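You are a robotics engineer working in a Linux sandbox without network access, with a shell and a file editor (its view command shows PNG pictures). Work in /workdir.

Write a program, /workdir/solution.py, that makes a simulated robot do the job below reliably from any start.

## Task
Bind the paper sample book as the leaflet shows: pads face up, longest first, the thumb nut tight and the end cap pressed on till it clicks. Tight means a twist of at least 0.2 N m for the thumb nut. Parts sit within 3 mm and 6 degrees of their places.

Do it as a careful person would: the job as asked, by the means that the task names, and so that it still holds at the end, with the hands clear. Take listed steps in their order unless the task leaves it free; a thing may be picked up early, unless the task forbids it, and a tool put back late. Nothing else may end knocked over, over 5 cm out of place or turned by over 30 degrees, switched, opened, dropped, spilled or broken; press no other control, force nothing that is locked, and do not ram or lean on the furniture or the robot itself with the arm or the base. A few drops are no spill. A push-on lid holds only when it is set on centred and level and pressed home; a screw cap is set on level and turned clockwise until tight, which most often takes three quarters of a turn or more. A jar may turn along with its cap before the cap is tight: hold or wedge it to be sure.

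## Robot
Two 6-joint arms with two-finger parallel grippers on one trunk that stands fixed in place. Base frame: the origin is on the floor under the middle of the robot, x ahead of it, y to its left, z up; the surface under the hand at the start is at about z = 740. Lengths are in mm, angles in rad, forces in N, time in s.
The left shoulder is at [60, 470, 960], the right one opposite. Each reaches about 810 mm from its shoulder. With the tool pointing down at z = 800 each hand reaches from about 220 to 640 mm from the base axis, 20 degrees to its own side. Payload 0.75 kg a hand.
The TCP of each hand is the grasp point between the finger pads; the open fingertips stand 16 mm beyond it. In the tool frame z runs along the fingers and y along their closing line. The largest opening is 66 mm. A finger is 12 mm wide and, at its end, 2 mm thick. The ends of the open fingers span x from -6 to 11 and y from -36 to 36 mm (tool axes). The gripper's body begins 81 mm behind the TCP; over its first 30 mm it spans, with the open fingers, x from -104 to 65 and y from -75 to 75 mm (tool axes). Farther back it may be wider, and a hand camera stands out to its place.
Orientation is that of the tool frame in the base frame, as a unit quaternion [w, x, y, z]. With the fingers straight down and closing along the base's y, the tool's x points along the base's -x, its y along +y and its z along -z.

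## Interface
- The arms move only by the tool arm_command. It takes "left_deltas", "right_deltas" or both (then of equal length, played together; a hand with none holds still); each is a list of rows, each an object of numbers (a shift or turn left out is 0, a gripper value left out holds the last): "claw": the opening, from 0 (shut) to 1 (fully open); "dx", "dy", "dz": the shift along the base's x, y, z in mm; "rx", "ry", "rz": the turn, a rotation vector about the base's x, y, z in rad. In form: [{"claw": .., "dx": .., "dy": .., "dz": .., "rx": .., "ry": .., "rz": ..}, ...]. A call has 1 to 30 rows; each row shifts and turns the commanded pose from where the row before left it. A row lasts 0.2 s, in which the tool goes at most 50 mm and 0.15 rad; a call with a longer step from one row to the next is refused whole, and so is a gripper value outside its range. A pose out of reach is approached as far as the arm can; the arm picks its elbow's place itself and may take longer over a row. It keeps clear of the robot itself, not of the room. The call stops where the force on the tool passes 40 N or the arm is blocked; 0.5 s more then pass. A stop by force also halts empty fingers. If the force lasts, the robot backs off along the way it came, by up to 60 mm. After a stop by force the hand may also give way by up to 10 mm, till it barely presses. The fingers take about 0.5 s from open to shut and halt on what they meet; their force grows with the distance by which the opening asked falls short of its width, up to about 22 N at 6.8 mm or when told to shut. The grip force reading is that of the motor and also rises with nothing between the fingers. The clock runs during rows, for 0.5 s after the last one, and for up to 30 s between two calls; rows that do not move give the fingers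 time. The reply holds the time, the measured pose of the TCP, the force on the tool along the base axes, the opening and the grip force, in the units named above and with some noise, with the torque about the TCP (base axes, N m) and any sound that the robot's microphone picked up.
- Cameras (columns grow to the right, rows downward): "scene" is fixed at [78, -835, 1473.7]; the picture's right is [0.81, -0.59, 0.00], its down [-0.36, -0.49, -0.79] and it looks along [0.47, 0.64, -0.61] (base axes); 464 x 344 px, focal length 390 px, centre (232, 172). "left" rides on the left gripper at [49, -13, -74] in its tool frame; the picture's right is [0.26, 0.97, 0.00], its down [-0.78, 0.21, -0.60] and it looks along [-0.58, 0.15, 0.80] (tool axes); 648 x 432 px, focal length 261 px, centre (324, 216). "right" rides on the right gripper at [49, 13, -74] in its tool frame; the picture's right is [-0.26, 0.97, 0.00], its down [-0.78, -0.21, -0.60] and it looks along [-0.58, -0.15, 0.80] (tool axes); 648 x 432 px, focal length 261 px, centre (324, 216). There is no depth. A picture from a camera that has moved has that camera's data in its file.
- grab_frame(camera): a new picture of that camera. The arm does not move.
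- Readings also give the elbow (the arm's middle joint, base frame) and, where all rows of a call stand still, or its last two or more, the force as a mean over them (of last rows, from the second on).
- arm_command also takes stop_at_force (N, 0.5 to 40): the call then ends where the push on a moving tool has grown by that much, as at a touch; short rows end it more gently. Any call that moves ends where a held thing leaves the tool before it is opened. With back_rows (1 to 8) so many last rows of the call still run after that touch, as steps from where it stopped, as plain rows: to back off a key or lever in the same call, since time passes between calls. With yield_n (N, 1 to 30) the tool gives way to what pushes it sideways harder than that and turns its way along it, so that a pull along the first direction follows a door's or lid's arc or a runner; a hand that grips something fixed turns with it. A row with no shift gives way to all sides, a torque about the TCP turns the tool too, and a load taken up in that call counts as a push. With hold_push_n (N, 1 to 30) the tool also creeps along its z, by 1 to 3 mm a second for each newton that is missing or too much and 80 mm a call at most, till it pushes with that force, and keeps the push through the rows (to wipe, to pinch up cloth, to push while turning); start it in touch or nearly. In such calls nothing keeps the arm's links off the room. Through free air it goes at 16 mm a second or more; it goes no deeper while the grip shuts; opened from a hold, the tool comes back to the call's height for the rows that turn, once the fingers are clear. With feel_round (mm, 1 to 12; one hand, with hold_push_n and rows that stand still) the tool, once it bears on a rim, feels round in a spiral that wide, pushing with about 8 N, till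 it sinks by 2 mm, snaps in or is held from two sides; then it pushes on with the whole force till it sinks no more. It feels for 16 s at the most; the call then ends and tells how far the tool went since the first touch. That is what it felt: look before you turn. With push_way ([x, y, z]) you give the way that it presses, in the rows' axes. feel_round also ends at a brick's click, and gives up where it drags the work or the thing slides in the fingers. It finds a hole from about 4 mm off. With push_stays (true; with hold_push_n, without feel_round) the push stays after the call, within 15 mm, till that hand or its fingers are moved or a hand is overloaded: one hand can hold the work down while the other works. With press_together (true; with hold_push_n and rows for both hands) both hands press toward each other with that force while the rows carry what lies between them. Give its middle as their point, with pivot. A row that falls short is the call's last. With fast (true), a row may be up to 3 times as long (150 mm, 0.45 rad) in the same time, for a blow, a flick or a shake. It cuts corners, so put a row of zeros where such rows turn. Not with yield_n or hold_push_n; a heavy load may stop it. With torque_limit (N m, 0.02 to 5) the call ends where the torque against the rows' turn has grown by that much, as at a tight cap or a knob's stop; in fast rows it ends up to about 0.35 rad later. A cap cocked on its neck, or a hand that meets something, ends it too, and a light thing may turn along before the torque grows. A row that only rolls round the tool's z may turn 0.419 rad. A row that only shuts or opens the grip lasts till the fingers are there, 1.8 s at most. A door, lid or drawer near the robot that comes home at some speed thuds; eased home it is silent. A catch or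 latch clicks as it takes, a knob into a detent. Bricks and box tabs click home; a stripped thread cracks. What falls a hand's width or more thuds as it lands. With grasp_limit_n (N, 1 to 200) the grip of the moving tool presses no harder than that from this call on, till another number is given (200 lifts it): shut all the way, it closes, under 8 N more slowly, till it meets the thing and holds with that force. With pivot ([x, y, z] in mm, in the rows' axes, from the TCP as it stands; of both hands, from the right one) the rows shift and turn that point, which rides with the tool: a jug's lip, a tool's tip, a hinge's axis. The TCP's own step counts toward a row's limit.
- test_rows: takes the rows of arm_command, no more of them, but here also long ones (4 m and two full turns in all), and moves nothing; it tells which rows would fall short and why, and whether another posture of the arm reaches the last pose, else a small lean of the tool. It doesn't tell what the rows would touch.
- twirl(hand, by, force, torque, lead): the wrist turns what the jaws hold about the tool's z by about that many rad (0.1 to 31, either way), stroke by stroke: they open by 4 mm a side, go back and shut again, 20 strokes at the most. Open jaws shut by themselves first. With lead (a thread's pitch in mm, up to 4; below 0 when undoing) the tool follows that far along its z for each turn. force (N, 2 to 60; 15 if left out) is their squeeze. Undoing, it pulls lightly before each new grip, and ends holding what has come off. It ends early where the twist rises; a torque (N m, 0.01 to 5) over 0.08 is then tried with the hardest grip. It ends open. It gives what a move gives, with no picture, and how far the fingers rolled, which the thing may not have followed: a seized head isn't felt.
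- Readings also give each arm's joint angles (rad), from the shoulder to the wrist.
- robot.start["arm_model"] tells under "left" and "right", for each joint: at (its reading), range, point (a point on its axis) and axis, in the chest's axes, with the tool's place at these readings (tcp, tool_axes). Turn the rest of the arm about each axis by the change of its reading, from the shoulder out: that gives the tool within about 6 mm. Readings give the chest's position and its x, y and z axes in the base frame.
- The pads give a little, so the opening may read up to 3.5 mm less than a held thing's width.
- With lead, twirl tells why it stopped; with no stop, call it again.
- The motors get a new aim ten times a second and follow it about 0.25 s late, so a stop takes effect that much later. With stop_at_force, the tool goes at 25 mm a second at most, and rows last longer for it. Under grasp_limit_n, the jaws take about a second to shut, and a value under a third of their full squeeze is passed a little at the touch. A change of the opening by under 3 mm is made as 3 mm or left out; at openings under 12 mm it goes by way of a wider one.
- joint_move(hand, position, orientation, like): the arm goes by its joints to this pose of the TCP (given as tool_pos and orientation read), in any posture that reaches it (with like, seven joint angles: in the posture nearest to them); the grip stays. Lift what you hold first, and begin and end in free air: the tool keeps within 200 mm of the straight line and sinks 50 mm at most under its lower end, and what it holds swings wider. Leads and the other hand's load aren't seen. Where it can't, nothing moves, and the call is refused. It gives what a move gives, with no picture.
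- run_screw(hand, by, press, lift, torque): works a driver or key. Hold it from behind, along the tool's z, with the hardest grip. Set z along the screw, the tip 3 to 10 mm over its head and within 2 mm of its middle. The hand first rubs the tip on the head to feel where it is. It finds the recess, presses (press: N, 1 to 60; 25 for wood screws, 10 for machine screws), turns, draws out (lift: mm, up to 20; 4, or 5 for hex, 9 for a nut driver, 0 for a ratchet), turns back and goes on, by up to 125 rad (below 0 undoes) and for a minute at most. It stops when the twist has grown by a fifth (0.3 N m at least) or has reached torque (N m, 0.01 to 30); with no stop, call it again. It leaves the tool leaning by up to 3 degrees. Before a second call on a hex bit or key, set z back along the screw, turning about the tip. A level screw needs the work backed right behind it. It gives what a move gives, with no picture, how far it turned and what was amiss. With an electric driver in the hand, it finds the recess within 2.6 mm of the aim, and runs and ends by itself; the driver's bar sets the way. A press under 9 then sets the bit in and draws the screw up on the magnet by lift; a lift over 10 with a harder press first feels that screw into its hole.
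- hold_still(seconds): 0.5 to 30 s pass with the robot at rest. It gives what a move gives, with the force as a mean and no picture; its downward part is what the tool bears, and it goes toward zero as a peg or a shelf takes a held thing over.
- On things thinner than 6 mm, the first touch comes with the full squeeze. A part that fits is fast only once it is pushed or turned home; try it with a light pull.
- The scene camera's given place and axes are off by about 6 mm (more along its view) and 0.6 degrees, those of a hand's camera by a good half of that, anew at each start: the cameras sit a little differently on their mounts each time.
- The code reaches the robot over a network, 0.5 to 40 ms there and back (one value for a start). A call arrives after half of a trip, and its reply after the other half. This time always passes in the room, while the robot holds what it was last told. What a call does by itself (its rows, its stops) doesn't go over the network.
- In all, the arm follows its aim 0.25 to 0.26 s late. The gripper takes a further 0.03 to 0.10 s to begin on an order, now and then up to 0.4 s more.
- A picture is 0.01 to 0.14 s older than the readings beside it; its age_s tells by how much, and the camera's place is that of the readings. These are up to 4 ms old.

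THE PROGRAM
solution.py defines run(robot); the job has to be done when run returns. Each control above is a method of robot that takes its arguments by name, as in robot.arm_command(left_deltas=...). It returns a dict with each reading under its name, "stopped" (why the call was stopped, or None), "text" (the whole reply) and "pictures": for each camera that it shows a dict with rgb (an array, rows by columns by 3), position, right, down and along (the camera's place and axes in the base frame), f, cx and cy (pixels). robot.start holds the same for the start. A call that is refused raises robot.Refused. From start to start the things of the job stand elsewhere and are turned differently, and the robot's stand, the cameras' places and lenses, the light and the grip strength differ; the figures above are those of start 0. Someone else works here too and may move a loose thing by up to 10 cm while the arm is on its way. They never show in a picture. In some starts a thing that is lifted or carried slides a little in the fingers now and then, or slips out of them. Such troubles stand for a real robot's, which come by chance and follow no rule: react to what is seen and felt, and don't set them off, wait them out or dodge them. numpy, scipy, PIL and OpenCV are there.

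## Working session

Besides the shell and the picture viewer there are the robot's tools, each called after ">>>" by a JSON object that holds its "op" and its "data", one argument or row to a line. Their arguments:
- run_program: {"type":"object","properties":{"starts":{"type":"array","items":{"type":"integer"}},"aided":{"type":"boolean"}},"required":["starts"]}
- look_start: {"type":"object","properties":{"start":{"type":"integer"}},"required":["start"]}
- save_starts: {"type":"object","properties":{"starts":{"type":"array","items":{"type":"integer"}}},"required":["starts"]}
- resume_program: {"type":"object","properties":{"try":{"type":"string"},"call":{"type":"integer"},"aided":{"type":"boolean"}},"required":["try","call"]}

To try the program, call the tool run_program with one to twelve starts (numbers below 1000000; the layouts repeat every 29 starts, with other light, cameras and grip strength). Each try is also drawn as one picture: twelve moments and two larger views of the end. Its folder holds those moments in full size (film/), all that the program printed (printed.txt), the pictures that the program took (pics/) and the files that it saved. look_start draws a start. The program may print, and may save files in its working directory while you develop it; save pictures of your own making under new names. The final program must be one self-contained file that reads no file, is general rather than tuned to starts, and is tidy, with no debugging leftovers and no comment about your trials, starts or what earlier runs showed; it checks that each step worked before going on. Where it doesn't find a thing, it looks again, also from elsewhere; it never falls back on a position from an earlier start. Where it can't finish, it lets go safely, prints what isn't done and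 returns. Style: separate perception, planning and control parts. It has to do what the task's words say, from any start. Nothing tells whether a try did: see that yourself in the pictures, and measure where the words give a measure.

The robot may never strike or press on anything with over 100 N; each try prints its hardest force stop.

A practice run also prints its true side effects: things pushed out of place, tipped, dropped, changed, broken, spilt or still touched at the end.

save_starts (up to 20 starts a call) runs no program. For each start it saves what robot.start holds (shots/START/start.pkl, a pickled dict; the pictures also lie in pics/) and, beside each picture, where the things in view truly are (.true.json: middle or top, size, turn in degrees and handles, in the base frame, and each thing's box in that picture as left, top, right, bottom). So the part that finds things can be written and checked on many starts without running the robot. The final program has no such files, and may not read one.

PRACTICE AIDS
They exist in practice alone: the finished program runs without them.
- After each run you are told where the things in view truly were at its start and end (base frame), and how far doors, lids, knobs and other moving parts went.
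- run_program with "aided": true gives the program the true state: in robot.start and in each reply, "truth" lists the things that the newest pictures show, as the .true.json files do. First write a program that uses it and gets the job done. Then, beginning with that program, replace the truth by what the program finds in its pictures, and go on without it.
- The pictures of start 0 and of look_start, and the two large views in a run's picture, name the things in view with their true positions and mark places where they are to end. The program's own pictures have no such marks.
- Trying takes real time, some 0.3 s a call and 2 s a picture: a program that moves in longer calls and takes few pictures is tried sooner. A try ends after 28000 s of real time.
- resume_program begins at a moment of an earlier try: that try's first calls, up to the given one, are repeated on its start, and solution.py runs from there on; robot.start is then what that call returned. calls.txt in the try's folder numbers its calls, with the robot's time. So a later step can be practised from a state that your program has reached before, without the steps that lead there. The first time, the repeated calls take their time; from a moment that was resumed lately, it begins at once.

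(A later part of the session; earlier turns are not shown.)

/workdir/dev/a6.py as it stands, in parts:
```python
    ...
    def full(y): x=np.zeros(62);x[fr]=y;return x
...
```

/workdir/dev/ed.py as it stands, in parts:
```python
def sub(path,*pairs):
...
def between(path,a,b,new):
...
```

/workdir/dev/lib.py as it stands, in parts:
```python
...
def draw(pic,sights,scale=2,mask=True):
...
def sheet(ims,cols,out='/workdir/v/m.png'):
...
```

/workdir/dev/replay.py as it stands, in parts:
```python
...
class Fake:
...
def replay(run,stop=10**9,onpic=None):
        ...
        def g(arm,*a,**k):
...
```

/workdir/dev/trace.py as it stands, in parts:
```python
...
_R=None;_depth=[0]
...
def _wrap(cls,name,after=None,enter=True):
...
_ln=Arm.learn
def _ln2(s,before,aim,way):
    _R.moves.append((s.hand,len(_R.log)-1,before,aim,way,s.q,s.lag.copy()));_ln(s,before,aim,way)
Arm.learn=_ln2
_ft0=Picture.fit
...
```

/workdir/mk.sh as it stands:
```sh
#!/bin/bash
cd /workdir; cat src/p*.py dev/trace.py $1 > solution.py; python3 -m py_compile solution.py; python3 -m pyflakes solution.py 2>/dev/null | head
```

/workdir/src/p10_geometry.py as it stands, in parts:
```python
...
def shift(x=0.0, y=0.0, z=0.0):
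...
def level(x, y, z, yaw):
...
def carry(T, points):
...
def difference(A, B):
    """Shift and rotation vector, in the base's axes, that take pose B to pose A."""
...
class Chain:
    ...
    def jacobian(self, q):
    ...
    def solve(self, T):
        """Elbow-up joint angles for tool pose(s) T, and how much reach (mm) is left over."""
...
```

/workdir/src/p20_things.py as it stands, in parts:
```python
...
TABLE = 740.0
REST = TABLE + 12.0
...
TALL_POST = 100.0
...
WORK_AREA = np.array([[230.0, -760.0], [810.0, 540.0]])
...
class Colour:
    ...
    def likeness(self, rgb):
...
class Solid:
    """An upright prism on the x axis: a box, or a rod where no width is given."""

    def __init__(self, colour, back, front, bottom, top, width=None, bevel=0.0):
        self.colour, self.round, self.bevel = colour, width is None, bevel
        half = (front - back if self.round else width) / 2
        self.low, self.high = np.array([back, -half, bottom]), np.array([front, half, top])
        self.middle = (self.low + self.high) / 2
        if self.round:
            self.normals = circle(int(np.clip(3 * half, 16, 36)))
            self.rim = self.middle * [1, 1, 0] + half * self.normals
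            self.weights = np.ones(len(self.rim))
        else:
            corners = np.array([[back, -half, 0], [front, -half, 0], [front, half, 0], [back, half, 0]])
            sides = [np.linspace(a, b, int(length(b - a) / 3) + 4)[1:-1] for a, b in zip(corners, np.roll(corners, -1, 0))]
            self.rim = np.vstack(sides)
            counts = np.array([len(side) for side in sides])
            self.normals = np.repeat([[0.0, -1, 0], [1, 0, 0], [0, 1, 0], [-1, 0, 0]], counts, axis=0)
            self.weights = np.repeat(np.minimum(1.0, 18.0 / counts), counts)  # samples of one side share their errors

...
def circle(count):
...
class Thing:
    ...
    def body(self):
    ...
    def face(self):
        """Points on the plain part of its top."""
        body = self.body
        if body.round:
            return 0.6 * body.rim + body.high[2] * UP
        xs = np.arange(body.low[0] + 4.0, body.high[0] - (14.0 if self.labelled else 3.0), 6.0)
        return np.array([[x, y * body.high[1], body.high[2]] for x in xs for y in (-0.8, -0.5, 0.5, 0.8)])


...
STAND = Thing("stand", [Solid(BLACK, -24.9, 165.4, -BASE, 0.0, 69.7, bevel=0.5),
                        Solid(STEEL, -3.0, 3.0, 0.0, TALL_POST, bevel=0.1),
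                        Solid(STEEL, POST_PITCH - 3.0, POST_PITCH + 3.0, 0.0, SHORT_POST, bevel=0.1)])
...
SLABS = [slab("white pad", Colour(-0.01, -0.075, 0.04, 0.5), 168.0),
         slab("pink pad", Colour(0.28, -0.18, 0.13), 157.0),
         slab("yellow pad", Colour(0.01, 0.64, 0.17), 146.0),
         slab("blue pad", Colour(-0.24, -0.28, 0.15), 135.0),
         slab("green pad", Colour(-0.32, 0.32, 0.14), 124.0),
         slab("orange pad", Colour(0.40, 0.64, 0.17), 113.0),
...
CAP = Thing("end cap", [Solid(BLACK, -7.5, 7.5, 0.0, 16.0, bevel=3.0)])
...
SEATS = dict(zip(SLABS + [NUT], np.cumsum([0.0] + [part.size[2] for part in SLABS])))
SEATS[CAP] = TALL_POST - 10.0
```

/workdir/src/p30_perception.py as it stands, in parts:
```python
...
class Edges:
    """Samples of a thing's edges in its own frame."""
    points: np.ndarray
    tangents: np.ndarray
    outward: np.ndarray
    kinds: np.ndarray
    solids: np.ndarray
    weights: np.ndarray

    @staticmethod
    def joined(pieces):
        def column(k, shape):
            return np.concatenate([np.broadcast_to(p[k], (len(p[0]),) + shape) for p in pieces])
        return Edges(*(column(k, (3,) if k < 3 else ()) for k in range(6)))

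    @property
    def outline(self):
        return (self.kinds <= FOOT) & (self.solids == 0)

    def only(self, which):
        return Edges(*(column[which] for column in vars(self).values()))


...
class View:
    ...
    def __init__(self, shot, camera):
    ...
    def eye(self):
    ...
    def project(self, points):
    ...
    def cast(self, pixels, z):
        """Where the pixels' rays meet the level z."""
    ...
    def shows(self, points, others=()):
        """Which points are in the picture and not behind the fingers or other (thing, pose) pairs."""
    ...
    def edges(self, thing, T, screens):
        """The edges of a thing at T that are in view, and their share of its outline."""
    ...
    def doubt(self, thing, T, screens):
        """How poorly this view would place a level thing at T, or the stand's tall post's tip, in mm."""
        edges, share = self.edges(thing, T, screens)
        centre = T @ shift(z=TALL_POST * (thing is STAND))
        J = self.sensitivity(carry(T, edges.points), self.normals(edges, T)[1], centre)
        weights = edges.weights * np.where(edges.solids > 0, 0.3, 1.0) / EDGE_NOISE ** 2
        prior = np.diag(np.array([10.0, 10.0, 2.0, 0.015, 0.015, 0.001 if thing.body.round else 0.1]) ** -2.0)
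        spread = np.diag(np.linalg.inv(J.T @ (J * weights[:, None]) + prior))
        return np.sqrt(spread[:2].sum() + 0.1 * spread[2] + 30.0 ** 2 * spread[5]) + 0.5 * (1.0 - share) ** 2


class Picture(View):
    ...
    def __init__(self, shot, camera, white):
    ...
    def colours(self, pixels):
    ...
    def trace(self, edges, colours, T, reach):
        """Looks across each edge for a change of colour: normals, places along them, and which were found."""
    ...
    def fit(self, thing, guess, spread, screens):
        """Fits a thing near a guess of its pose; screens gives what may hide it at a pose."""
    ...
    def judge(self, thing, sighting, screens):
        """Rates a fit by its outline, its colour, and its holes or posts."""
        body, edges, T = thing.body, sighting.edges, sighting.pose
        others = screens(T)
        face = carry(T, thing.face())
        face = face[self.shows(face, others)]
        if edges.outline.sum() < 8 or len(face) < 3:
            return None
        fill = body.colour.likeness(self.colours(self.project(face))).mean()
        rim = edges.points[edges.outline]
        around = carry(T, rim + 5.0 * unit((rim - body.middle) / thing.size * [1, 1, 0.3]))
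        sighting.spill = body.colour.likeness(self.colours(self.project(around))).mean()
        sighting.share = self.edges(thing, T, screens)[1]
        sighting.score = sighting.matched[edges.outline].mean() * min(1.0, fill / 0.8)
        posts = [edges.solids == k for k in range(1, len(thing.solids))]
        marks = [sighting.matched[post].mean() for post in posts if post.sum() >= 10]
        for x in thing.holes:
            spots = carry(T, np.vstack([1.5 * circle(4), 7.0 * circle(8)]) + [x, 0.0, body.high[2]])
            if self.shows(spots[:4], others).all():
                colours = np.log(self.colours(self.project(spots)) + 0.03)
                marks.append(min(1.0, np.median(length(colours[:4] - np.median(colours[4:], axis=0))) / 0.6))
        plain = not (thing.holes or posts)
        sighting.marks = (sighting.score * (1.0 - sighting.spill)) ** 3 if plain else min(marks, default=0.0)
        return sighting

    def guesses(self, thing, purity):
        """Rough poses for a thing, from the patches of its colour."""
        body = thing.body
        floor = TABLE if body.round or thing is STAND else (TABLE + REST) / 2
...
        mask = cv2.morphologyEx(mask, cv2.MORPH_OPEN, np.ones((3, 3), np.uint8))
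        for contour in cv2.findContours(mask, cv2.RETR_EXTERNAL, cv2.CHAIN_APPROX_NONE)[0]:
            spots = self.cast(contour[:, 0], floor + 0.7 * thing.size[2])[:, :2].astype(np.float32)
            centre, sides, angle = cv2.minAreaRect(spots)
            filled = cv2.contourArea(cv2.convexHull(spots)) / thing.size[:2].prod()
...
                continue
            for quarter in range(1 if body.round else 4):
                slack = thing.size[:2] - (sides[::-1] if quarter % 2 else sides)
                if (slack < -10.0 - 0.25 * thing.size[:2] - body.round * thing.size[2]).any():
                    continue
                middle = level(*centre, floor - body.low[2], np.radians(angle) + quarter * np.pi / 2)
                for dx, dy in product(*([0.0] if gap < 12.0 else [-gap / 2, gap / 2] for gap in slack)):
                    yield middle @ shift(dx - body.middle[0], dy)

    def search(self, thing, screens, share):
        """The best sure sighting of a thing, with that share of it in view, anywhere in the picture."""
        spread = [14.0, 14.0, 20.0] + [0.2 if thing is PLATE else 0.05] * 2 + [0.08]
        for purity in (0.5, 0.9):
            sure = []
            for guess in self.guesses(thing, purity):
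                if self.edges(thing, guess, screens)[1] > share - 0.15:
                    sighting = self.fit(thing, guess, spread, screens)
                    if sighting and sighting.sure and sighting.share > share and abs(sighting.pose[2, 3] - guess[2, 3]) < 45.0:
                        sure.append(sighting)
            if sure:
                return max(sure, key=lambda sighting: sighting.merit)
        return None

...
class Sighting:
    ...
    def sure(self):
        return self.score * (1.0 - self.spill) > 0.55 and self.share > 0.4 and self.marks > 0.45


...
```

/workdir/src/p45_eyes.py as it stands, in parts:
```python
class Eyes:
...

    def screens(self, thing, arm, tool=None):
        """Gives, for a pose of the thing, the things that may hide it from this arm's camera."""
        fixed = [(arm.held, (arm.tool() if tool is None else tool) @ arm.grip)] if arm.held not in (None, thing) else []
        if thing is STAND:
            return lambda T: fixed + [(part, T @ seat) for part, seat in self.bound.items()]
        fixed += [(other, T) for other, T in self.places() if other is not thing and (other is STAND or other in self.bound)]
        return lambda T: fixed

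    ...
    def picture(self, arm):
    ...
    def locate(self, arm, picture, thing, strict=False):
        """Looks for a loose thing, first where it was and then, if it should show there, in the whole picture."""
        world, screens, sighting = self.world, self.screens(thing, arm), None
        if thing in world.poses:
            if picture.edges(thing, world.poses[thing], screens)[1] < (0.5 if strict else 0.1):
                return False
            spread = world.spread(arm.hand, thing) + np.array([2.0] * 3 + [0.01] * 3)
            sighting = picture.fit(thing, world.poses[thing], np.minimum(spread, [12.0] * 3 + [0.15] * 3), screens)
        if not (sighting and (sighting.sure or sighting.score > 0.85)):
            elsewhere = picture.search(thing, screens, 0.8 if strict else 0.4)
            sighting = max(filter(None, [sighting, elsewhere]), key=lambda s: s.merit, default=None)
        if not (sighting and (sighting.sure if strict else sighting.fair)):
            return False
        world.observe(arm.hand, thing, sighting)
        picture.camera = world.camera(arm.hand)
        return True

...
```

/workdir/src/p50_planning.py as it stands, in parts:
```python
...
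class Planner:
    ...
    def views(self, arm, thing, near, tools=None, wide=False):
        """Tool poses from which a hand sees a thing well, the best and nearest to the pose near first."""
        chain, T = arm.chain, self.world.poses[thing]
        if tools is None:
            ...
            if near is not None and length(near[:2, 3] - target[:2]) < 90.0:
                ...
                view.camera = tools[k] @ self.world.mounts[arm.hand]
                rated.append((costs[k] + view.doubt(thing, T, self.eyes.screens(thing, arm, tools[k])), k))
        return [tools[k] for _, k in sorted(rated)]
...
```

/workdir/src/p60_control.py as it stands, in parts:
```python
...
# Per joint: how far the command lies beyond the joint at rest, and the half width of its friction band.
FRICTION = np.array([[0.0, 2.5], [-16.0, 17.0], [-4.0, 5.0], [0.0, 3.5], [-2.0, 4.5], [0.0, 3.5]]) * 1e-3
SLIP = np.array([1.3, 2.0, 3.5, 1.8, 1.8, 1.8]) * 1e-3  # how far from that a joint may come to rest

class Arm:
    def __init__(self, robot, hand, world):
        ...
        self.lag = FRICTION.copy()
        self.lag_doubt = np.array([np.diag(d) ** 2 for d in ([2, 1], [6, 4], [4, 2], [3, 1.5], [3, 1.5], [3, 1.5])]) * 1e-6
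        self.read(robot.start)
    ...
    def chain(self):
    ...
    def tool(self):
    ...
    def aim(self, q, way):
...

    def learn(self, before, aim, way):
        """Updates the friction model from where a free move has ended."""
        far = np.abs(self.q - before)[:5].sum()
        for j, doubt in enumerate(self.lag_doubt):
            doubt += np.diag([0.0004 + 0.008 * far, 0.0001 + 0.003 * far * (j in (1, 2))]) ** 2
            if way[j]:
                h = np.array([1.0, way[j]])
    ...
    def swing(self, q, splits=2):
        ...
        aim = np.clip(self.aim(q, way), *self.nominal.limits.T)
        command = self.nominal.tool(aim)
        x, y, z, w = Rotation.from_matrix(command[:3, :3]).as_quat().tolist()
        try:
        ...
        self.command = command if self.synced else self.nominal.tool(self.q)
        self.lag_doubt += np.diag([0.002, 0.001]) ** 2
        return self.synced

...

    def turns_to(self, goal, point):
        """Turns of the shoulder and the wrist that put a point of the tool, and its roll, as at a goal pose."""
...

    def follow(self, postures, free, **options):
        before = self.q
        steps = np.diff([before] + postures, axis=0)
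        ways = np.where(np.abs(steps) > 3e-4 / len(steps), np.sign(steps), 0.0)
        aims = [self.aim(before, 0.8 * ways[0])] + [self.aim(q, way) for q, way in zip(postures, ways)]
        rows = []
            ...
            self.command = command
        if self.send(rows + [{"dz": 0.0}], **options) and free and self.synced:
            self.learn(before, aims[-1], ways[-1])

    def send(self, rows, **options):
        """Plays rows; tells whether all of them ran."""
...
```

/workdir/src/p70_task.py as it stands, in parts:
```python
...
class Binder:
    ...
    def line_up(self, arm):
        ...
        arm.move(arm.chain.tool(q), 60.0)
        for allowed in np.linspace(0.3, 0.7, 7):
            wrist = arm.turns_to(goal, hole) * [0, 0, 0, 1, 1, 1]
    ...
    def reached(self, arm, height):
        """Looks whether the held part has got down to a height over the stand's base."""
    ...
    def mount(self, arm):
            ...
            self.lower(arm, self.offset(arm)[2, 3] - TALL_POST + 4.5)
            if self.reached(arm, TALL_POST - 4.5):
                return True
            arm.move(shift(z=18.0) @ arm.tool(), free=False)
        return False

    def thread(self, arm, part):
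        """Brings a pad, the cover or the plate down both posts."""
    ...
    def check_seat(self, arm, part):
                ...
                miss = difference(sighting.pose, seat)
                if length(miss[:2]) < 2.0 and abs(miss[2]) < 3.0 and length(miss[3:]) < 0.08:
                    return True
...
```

View /workdir/v/m.png

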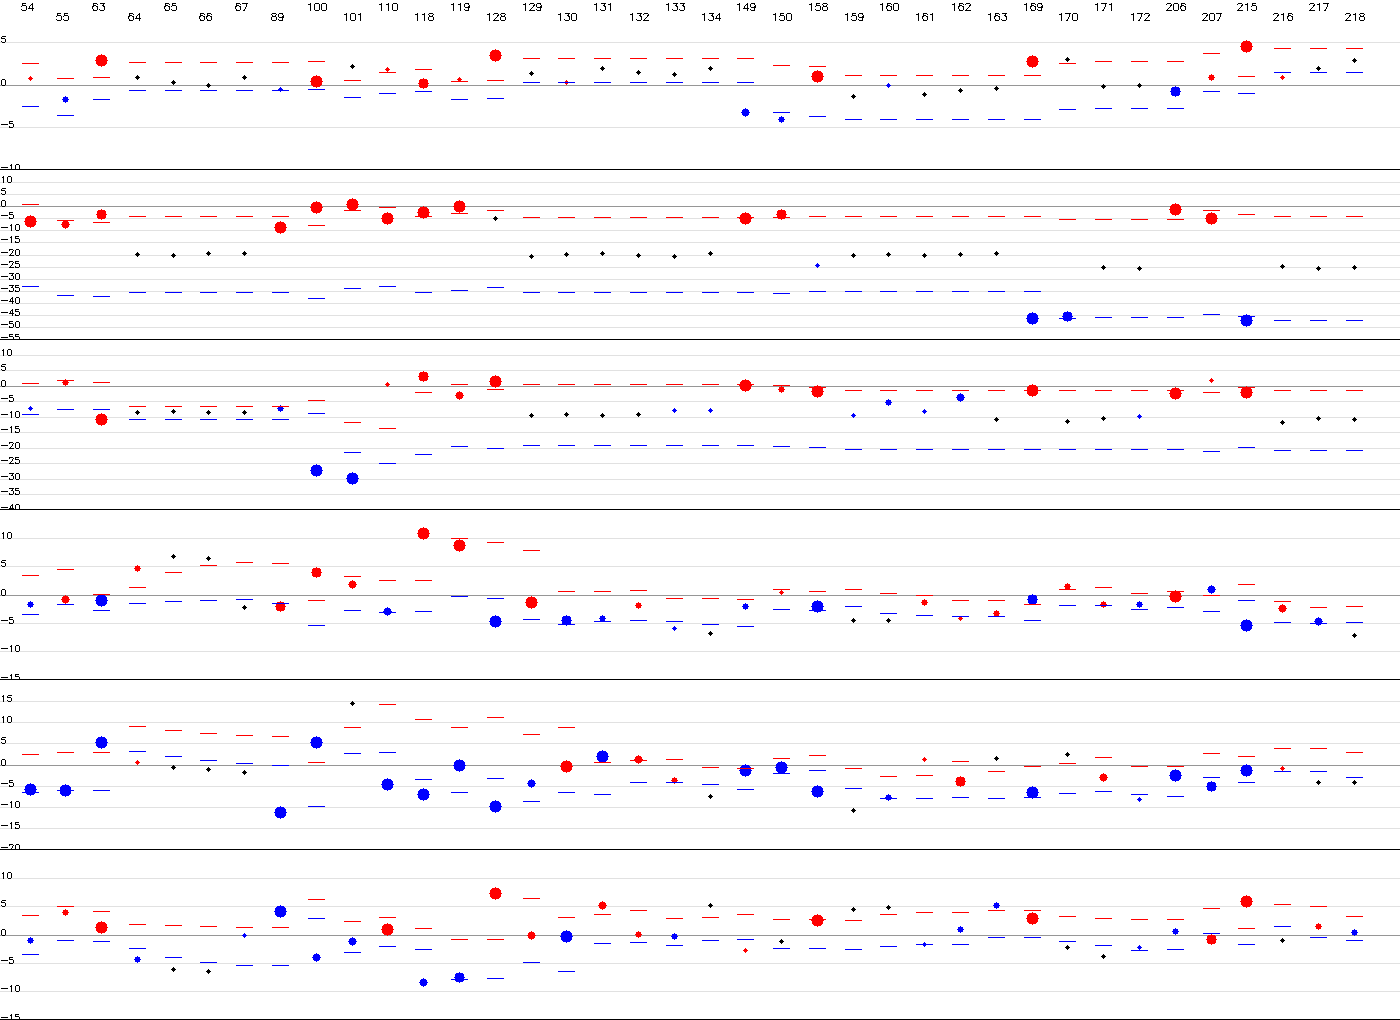

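```bash
cd /workdir && sed -n '/> check_seat R blue/,+12p' runs/014_start17/notes.txt | cut -c1-170; grep "observe . stand" runs/014_start17/notes.txt | sed -n 1,22p| cut -c1-120; cd dev; cat > r3.py <<'E'
from replay import *
ims=[]
def on(i,B,arm,p):
    if i in map(int,sys.argv[2:]):
        S=B.world.poses[STAND];g=p.fit(STAND,S,[2.]*3+[.02]*3,B.eyes.screens(STAND,arm));part=list(B.eyes.bound)[-1]
        h=p.fit(part,S@B.eyes.bound[part],[2.]*3+[.03]*3,B.eyes.screens(part,arm))
        print(i,g and (np.array([g.share,g.score,g.spill,g.marks]),difference(g.pose,S)),h and(np.array([h.share,h.score]),difference(h.pose,S@B.eyes.bound[part])))
        ims.append(draw(p,[g,h],2)[:600,250:1050])
replay(sys.argv[1],stop=int(sys.argv[-1]),onpic=on);sheet(ims,2)
E
python3 r3.py 014_start17 144 182 228 230
```

```text
 250.3 #226   > check_seat R blue
 250.3 #226    > inspect R stand
 253.1 #230     < observe r stand sh0.87 sc0.75 sp0.04 mk0.84 (510.4,-155.4,753.8 y-5.2 s0.1)
 253.1 #230    < inspect pic
 253.1 #230   < check_seat False
 253.1 #230  < thread False
 253.1 #230  > sweep [blue] 0.00
 257.1 #233   < observe l purple sh1.00 sc0.96 sp0.01 mk1.00 (415.9,253.0,752.1 y-87.9 s0.0)
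 257.1 #233   < observe l red sh1.00 sc0.91 sp0.01 mk1.00 (586.5,242.1,751.9 y-86.9 s0.0)
 257.1 #233   < observe l thumb sh1.00 sc0.83 sp0.09 mk1.00 (452.4,-118.6,740.0 y11.1 s0.0)
 258.3 #235   < observe l green sh1.00 sc0.95 sp0.01 mk1.00 (418.6,91.3,752.0 y-83.3 s0.0)
 258.3 #235   < observe l purple sh1.00 sc0.99 sp0.01 mk1.00 (415.7,253.1,752.1 y-87.8 s0.0)
 258.3 #235   < observe l red sh1.00 sc0.87 sp0.01 mk1.00 (586.4,242.2,751.9 y-86.8 s0.0)
  21.2 #16   < observe r stand sh0.83 sc1.00 sp0.05 mk0.80 (501.6,-156.5,754.0 y-5.9 s0.0)
  22.9 #18   < observe r stand sh1.00 sc1.00 sp0.05 mk0.95 (510.5,-155.8,754.0 y-5.4 s0.0)
  24.9 #20   < observe r stand sh1.00 sc1.00 sp0.05 mk0.92 (510.2,-155.0,754.0 y-5.4 s0.1)
  26.6 #22   < observe r stand sh1.00 sc1.00 sp0.04 mk0.58 (509.8,-154.4,754.0 y-5.4 s0.1)
  31.2 #28   < observe r stand sh0.74 sc0.79 sp0.04 mk0.83 (510.4,-154.2,753.9 y-5.5 s0.0)
  70.3 #62     < observe r stand sh0.44 sc1.00 sp0.02 mk0.67 (510.0,-156.9,753.8 y-5.5 s0.1)
  91.2 #83      < observe r stand sh1.00 sc1.00 sp0.03 mk0.87 (509.9,-157.3,753.8 y-5.2 s0.1)
 138.4 #127    < observe r stand sh0.36 sc1.00 sp0.07 mk0.83 (510.6,-154.8,753.8 y-5.3 s0.1)
 157.4 #144     < observe r stand sh0.83 sc1.00 sp0.03 mk0.39 (510.7,-154.1,753.8 y-5.5 s0.1)
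 169.5 #157    < observe r stand sh0.35 sc0.83 sp0.06 mk0.91 (510.6,-153.9,753.8 y-5.4 s0.1)
 180.9 #168    < observe r stand sh0.34 sc0.90 sp0.04 mk0.88 (511.2,-156.1,753.8 y-5.6 s0.1)
 196.8 #182     < observe r stand sh1.00 sc1.00 sp0.03 mk0.86 (510.1,-154.9,753.8 y-5.2 s0.1)
 236.1 #214    < observe r stand sh0.37 sc1.00 sp0.03 mk0.90 (510.6,-155.2,753.8 y-5.3 s0.1)
 253.1 #230     < observe r stand sh0.87 sc0.75 sp0.04 mk0.84 (510.4,-155.4,753.8 y-5.2 s0.1)
 265.7 #244   < observe r stand sh0.54 sc1.00 sp0.04 mk0.94 (510.9,-154.7,753.8 y-5.4 s0.1)
 266.8 #246   < observe r stand sh0.88 sc1.00 sp0.06 mk0.75 (510.3,-155.2,753.8 y-5.3 s0.1)
 268.0 #248   < observe r stand sh1.00 sc1.00 sp0.05 mk0.84 (510.3,-155.3,753.8 y-5.3 s0.1)
 269.2 #250   < observe r stand sh1.00 sc0.70 sp0.05 mk0.46 (510.3,-155.4,753.8 y-5.4 s0.1)
 270.4 #252   < observe r stand sh1.00 sc0.72 sp0.04 mk0.58 (510.3,-155.4,753.8 y-5.4 s0.1)
 290.5 #278   < observe r stand sh0.56 sc0.61 sp0.03 mk0.76 (510.2,-155.6,753.8 y-5.4 s0.1)
 291.8 #280   < observe r stand sh1.00 sc0.73 sp0.04 mk0.64 (510.2,-155.5,753.8 y-5.4 s0.1)
 292.9 #282   < observe r stand sh0.86 sc0.76 sp0.06 mk0.64 (510.2,-155.6,753.8 y-5.4 s0.1)
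144 (array([0.83, 0.99, 0.03, 0.47]), array([ 0.2 ,  1.03, -0.35,  0.  , -0.  , -0.  ])) (array([0.86, 0.89]), array([-0.35,  0.51,  1.59,  0.  ,  0.  , -0.  ]))
182 (array([1.  , 1.  , 0.03, 0.88]), array([-1.7 ,  1.37,  0.16, -0.  ,  0.  ,  0.01])) (array([1.  , 0.96]), array([-1.51,  0.87,  2.27, -0.  ,  0.01,  0.  ]))
228 (array([0.82, 0.42, 0.03, 0.44]), array([ 0.37,  1.24,  0.69,  0.  , -0.  , -0.  ])) (array([0.82, 0.99]), array([0.51, 0.94, 2.73, 0.01, 0.  , 0.  ]))
230 (array([0.87, 0.75, 0.04, 0.85]), array([ 0.42, -0.52,  3.48, -0.  ,  0.  ,  0.  ])) (array([0.92, 1.  ]), array([ 0.22, -0.65,  4.19, -0.01, -0.04,  0.01]))
```

View /workdir/v/m.png

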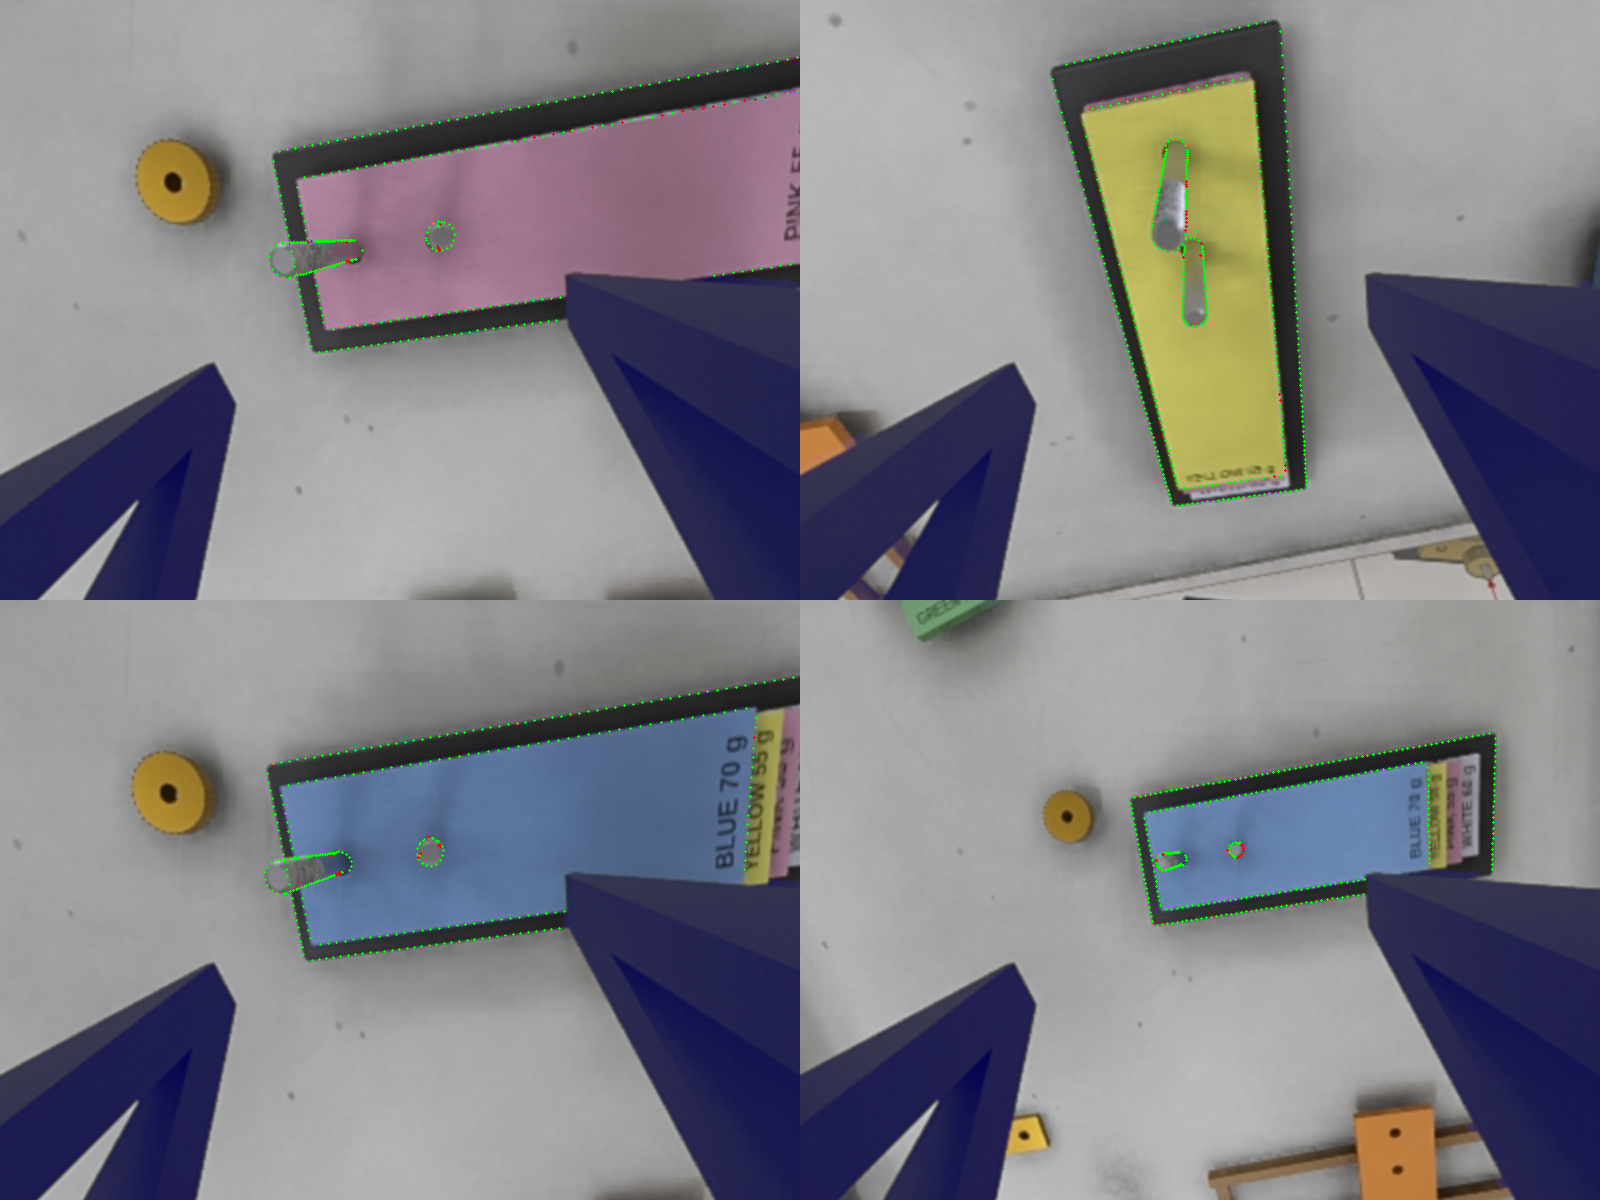

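```bash
cd /workdir/dev && head -5 ../runs/014_start17/calls.txt | cut -c1-200; grep -n "182\.\|196\.8" ../runs/014_start17/calls.txt | head -5| cut -c1-200; ls ../runs/014_start17; python3 - <<'E'
from ed import *
sub('src/p20_things.py',
'''    def __init__(self, colour, back, front, bottom, top, width=None, bevel=0.0):''','''    def __init__(self, colour, back, front, bottom, top, width=None, bevel=0.0, trust=1.0):''',
'''self.weights = np.ones(len(self.rim))''','''self.weights = np.full(len(self.rim), trust)''',
'''np.repeat(np.minimum(1.0, 18.0 / counts), counts)  # samples of one side share their errors''','''trust * np.repeat(np.minimum(1.0, 18.0 / counts), counts)  # a side's samples share errors''',
'''SEATS[CAP] = TALL_POST - 10.0
''','''SEATS[CAP] = TALL_POST - 10.0


def loaded_stand(top):
    """The stand as it looks with a part uppermost; that part has some play on the posts."""
    (back, _, _), (front, half, thick) = top.body.low, top.body.high
    solid = Solid(top.body.colour, back, front, SEATS[top], SEATS[top] + thick, 2 * half, trust=0.15)
    return Thing(STAND.name, STAND.solids + [solid])
''',
'''    @property
    def size(self):''','''    @property
    def is_stand(self):
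        return len(self.solids) > 1

    @property
    def size(self):''',
'''for y in (-0.8, -0.5, 0.5, 0.8)])''','''for y in (-0.88, -0.5, 0.5, 0.88)])''')
sub('src/p30_perception.py','TALL_POST * (thing is STAND)','TALL_POST * thing.is_stand',
'''        face = face[self.shows(face, others)]
        if edges.outline.sum() < 8 or len(face) < 3:
            return None
        fill = body.colour.likeness(self.colours(self.project(face))).mean()
''','''        face = face[np.all([self.shows(face + 2.5 * way, others) for way in circle(4)], axis=0)]
        if edges.outline.sum() < 8 or len(face) < 3 * (not thing.is_stand):
            return None
        fill = body.colour.likeness(self.colours(self.project(face))).mean() if len(face) > 2 else 1.0
''',
'''        posts = [edges.solids == k for k in range(1, len(thing.solids))]
        marks = [sighting.matched[post].mean() for post in posts if post.sum() >= 10]
''','''        marks = [sighting.matched[edges.solids > 0].mean()] if (edges.solids > 0).sum() >= 10 else []
''','''plain = not (thing.holes or posts)''','''plain = not (thing.holes or thing.is_stand)''')
between('src/p30_perception.py','    def guesses(self','    def search(','''    def guesses(self, thing, body, purity):
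        """Rough poses for a thing, from the patches that have the colour of one of its solids."""
        size = body.high - body.low
        z = (TABLE if body.round or thing.is_stand else (TABLE + REST) / 2) - thing.body.low[2]
        mask = ((body.colour.likeness(cv2.blur(self.image, (3, 3))) > purity) & self.clear).astype(np.uint8)
        mask = cv2.morphologyEx(mask, cv2.MORPH_OPEN, np.ones((3, 3), np.uint8))
        for contour in cv2.findContours(mask, cv2.RETR_EXTERNAL, cv2.CHAIN_APPROX_NONE)[0]:
            spots = self.cast(contour[:, 0], z + body.low[2] + 0.7 * size[2])[:, :2].astype(np.float32)
            centre, sides, angle = cv2.minAreaRect(spots)
            filled = cv2.contourArea(cv2.convexHull(spots)) / size[:2].prod()
            if not (0.22 < filled < 2.5 and (WORK_AREA[0] < centre).all() and (centre < WORK_AREA[1]).all()):
                continue
            for quarter in range(1 if body.round else 4):
                slack = size[:2] - (sides[::-1] if quarter % 2 else sides)
                if (slack < -10.0 - 0.25 * size[:2] - body.round * size[2]).any():
                    continue
                middle = level(*centre, z, np.radians(angle) + quarter * np.pi / 2)
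                for dx, dy in product(*([0.0] if gap < 12.0 else [-gap / 2, gap / 2] for gap in slack)):
                    yield middle @ shift(dx - body.middle[0], dy)

''')
sub('src/p30_perception.py','''        for purity in (0.5, 0.9):
            sure = []
            for guess in self.guesses(thing, purity):''','''        for purity, body in product((0.5, 0.9), thing.solids[:1] + thing.solids[3:]):
            sure = []
            for guess in self.guesses(thing, body, purity):''')
sub('src/p45_eyes.py','''    def screens(self,''','''    def look_of(self, thing):
        slabs = [part for part in self.bound if part in SLABS]
        return loaded_stand(slabs[-1]) if thing is STAND and slabs else thing

    def screens(self,''',
'''        world, screens, sighting = self.world, self.screens(thing, arm), None
''','''        world, look, screens, sighting = self.world, self.look_of(thing), self.screens(thing, arm), None
''','''            if picture.edges(thing, world.poses[thing], screens)[1] < (0.5 if strict else 0.1):
''','''            if picture.shows(carry(world.poses[thing], thing.body.rim)).mean() < (0.6 if strict else 0.1):
''','picture.fit(thing, world.poses','picture.fit(look, world.poses','picture.search(thing, screens, 0.8 if strict else 0.4)','picture.search(look, screens, 0.8 if strict and look is thing else 0.3)')
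sub('src/p30_perception.py','and self.share > 0.4 and self.marks','and self.share > 0.3 and self.marks')
sub('src/p50_planning.py','view.doubt(thing, T,','view.doubt(self.eyes.look_of(thing), T,')
sub('src/p60_control.py',
'''FRICTION = np.array([[0.0, 2.5], [-16.0, 17.0], [-4.0, 5.0], [0.0, 3.5], [-2.0, 4.5], [0.0, 3.5]]) * 1e-3
SLIP = np.array([1.3, 2.0, 3.5, 1.8, 1.8, 1.8]) * 1e-3''','''FRICTION = np.array([[0.0, 2.5], [-20.0, 18.0], [-5.0, 4.5], [0.0, 3.0], [-3.0, 3.5], [0.0, 3.0]]) * 1e-3
SLIP = np.array([1.5, 2.0, 3.5, 3.0, 3.5, 3.0]) * 1e-3''',
'''for d in ([2, 1], [6, 4], [4, 2], [3, 1.5], [3, 1.5], [3, 1.5])]''','''for d in ([2, 1], [8, 4], [4, 1.5], [2, 1], [3, 1], [2, 1])]''',
'''            doubt += np.diag([0.0004 + 0.008 * far, 0.0001 + 0.003 * far * (j in (1, 2))]) ** 2
''','''            doubt += np.diag([0.0005, 0.0]) ** 2
''','''        far = np.abs(self.q - before)[:5].sum()
''','',
'''        self.lag_doubt += np.diag([0.002, 0.001]) ** 2
''','''        self.lag_doubt[:, 0, 0] += (0.5 * SLIP) ** 2
        self.lag_doubt[1] += (0.015 * far) ** 2 * np.array([[1.0, -0.7], [-0.7, 1.0]])
''','''        command = self.nominal.tool(aim)
        x, y, z, w''','''        command, far = self.nominal.tool(aim), np.abs(q - self.q)[1:3].sum()
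        x, y, z, w''',
'    def learn(self, before, aim, way):','    def learn(self, aim, way):',
'''        if self.send(rows + [{"dz": 0.0}], **options) and free and self.synced:
            self.learn(before, aims[-1], ways[-1])''','''        ended = self.send(rows + [{"dz": 0.0}], **options)
        if ended and free and self.synced and self.nominal.solve(self.command)[1] > 20.0:
            self.learn(aims[-1], ways[-1])''',
'''    def turns_to(''','''    def wiggle(self, joints, size, press):
        """Rocks joints of the wrist round their present angles while the shoulder presses the tool down."""
        q = self.q - np.eye(6)[1] * press / self.chain.jacobian(self.q)[2, 1]
        phases = np.linspace(0.0, 4 * np.pi, 13)[1:]
        postures = np.tile(q, (len(phases) + 1, 1))
        for k, joint in enumerate(joints):
            postures[:-1, joint] += size * phases / phases[-1] * np.cos(phases - k * np.pi / 2)
        self.follow(list(postures), False, sense=np.eye(6)[1])

    def turns_to(''',
'''    def follow(self, postures, free, **options):
        before = self.q
        steps = np.diff([before] + postures, axis=0)
        ways = np.where(np.abs(steps) > 3e-4 / len(steps), np.sign(steps), 0.0)
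        aims = [self.aim(before, 0.8 * ways[0])]''','''    def follow(self, postures, free, sense=0.0, **options):
        """Goes through postures, one a row; sense tells which way joints that stay are to push."""
        steps = np.diff([self.q] + postures, axis=0)
        ways = np.where(np.abs(steps) > 3e-4 / len(steps), np.sign(steps), sense)
        aims = [self.aim(self.q, 0.8 * ways[0])]''')
sub('src/p70_task.py','np.linspace(0.3, 0.7, 7)','np.linspace(0.5, 1.0, 5)',
'''            if self.reached(arm, TALL_POST - 4.5):
                return True
''','''            if self.reached(arm, TALL_POST - 4.5):
                return True
            arm.wiggle((3, 4), 0.012, 4.0)
            if self.reached(arm, TALL_POST - 4.5):
                return True
''','''and abs(miss[2]) < 3.0 and''','''and abs(miss[2]) < 5.0 and''')
sub('dev/trace.py','''def _ln2(s,before,aim,way):
    _R.moves.append((s.hand,len(_R.log)-1,before,aim,way,s.q,s.lag.copy()));_ln(s,before,aim,way)
Arm.learn=_ln2''','''def _ln2(s,aim,way):
    _R.moves.append((s.hand,len(_R.log)-1,s._before,aim,way,s.q,s.lag.copy()));_ln(s,aim,way)
Arm.learn=_ln2
_fo=Arm.follow
def _fo2(s,*a,**k):
    s._before=s.q;return _fo(s,*a,**k)
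Arm.follow=_fo2
_wrap(Arm,'wiggle')''')
E
cd ..; ./mk.sh
```

```text
1 1.9 s joint_move
2 3.9 s joint_move
3 3.9 s grab_frame
4 6.7 s joint_move
5 6.7 s grab_frame
169:169 182.7 s arm_command
181:181 196.8 s joint_move
182:182 196.8 s grab_frame
calls.txt
cp_blue.pkl
cp_pink.pkl
cp_white.pkl
cp_yellow.pkl
film
film.png
log.pkl
moves.pkl
notes.txt
pics
printed.txt
solution.py
```

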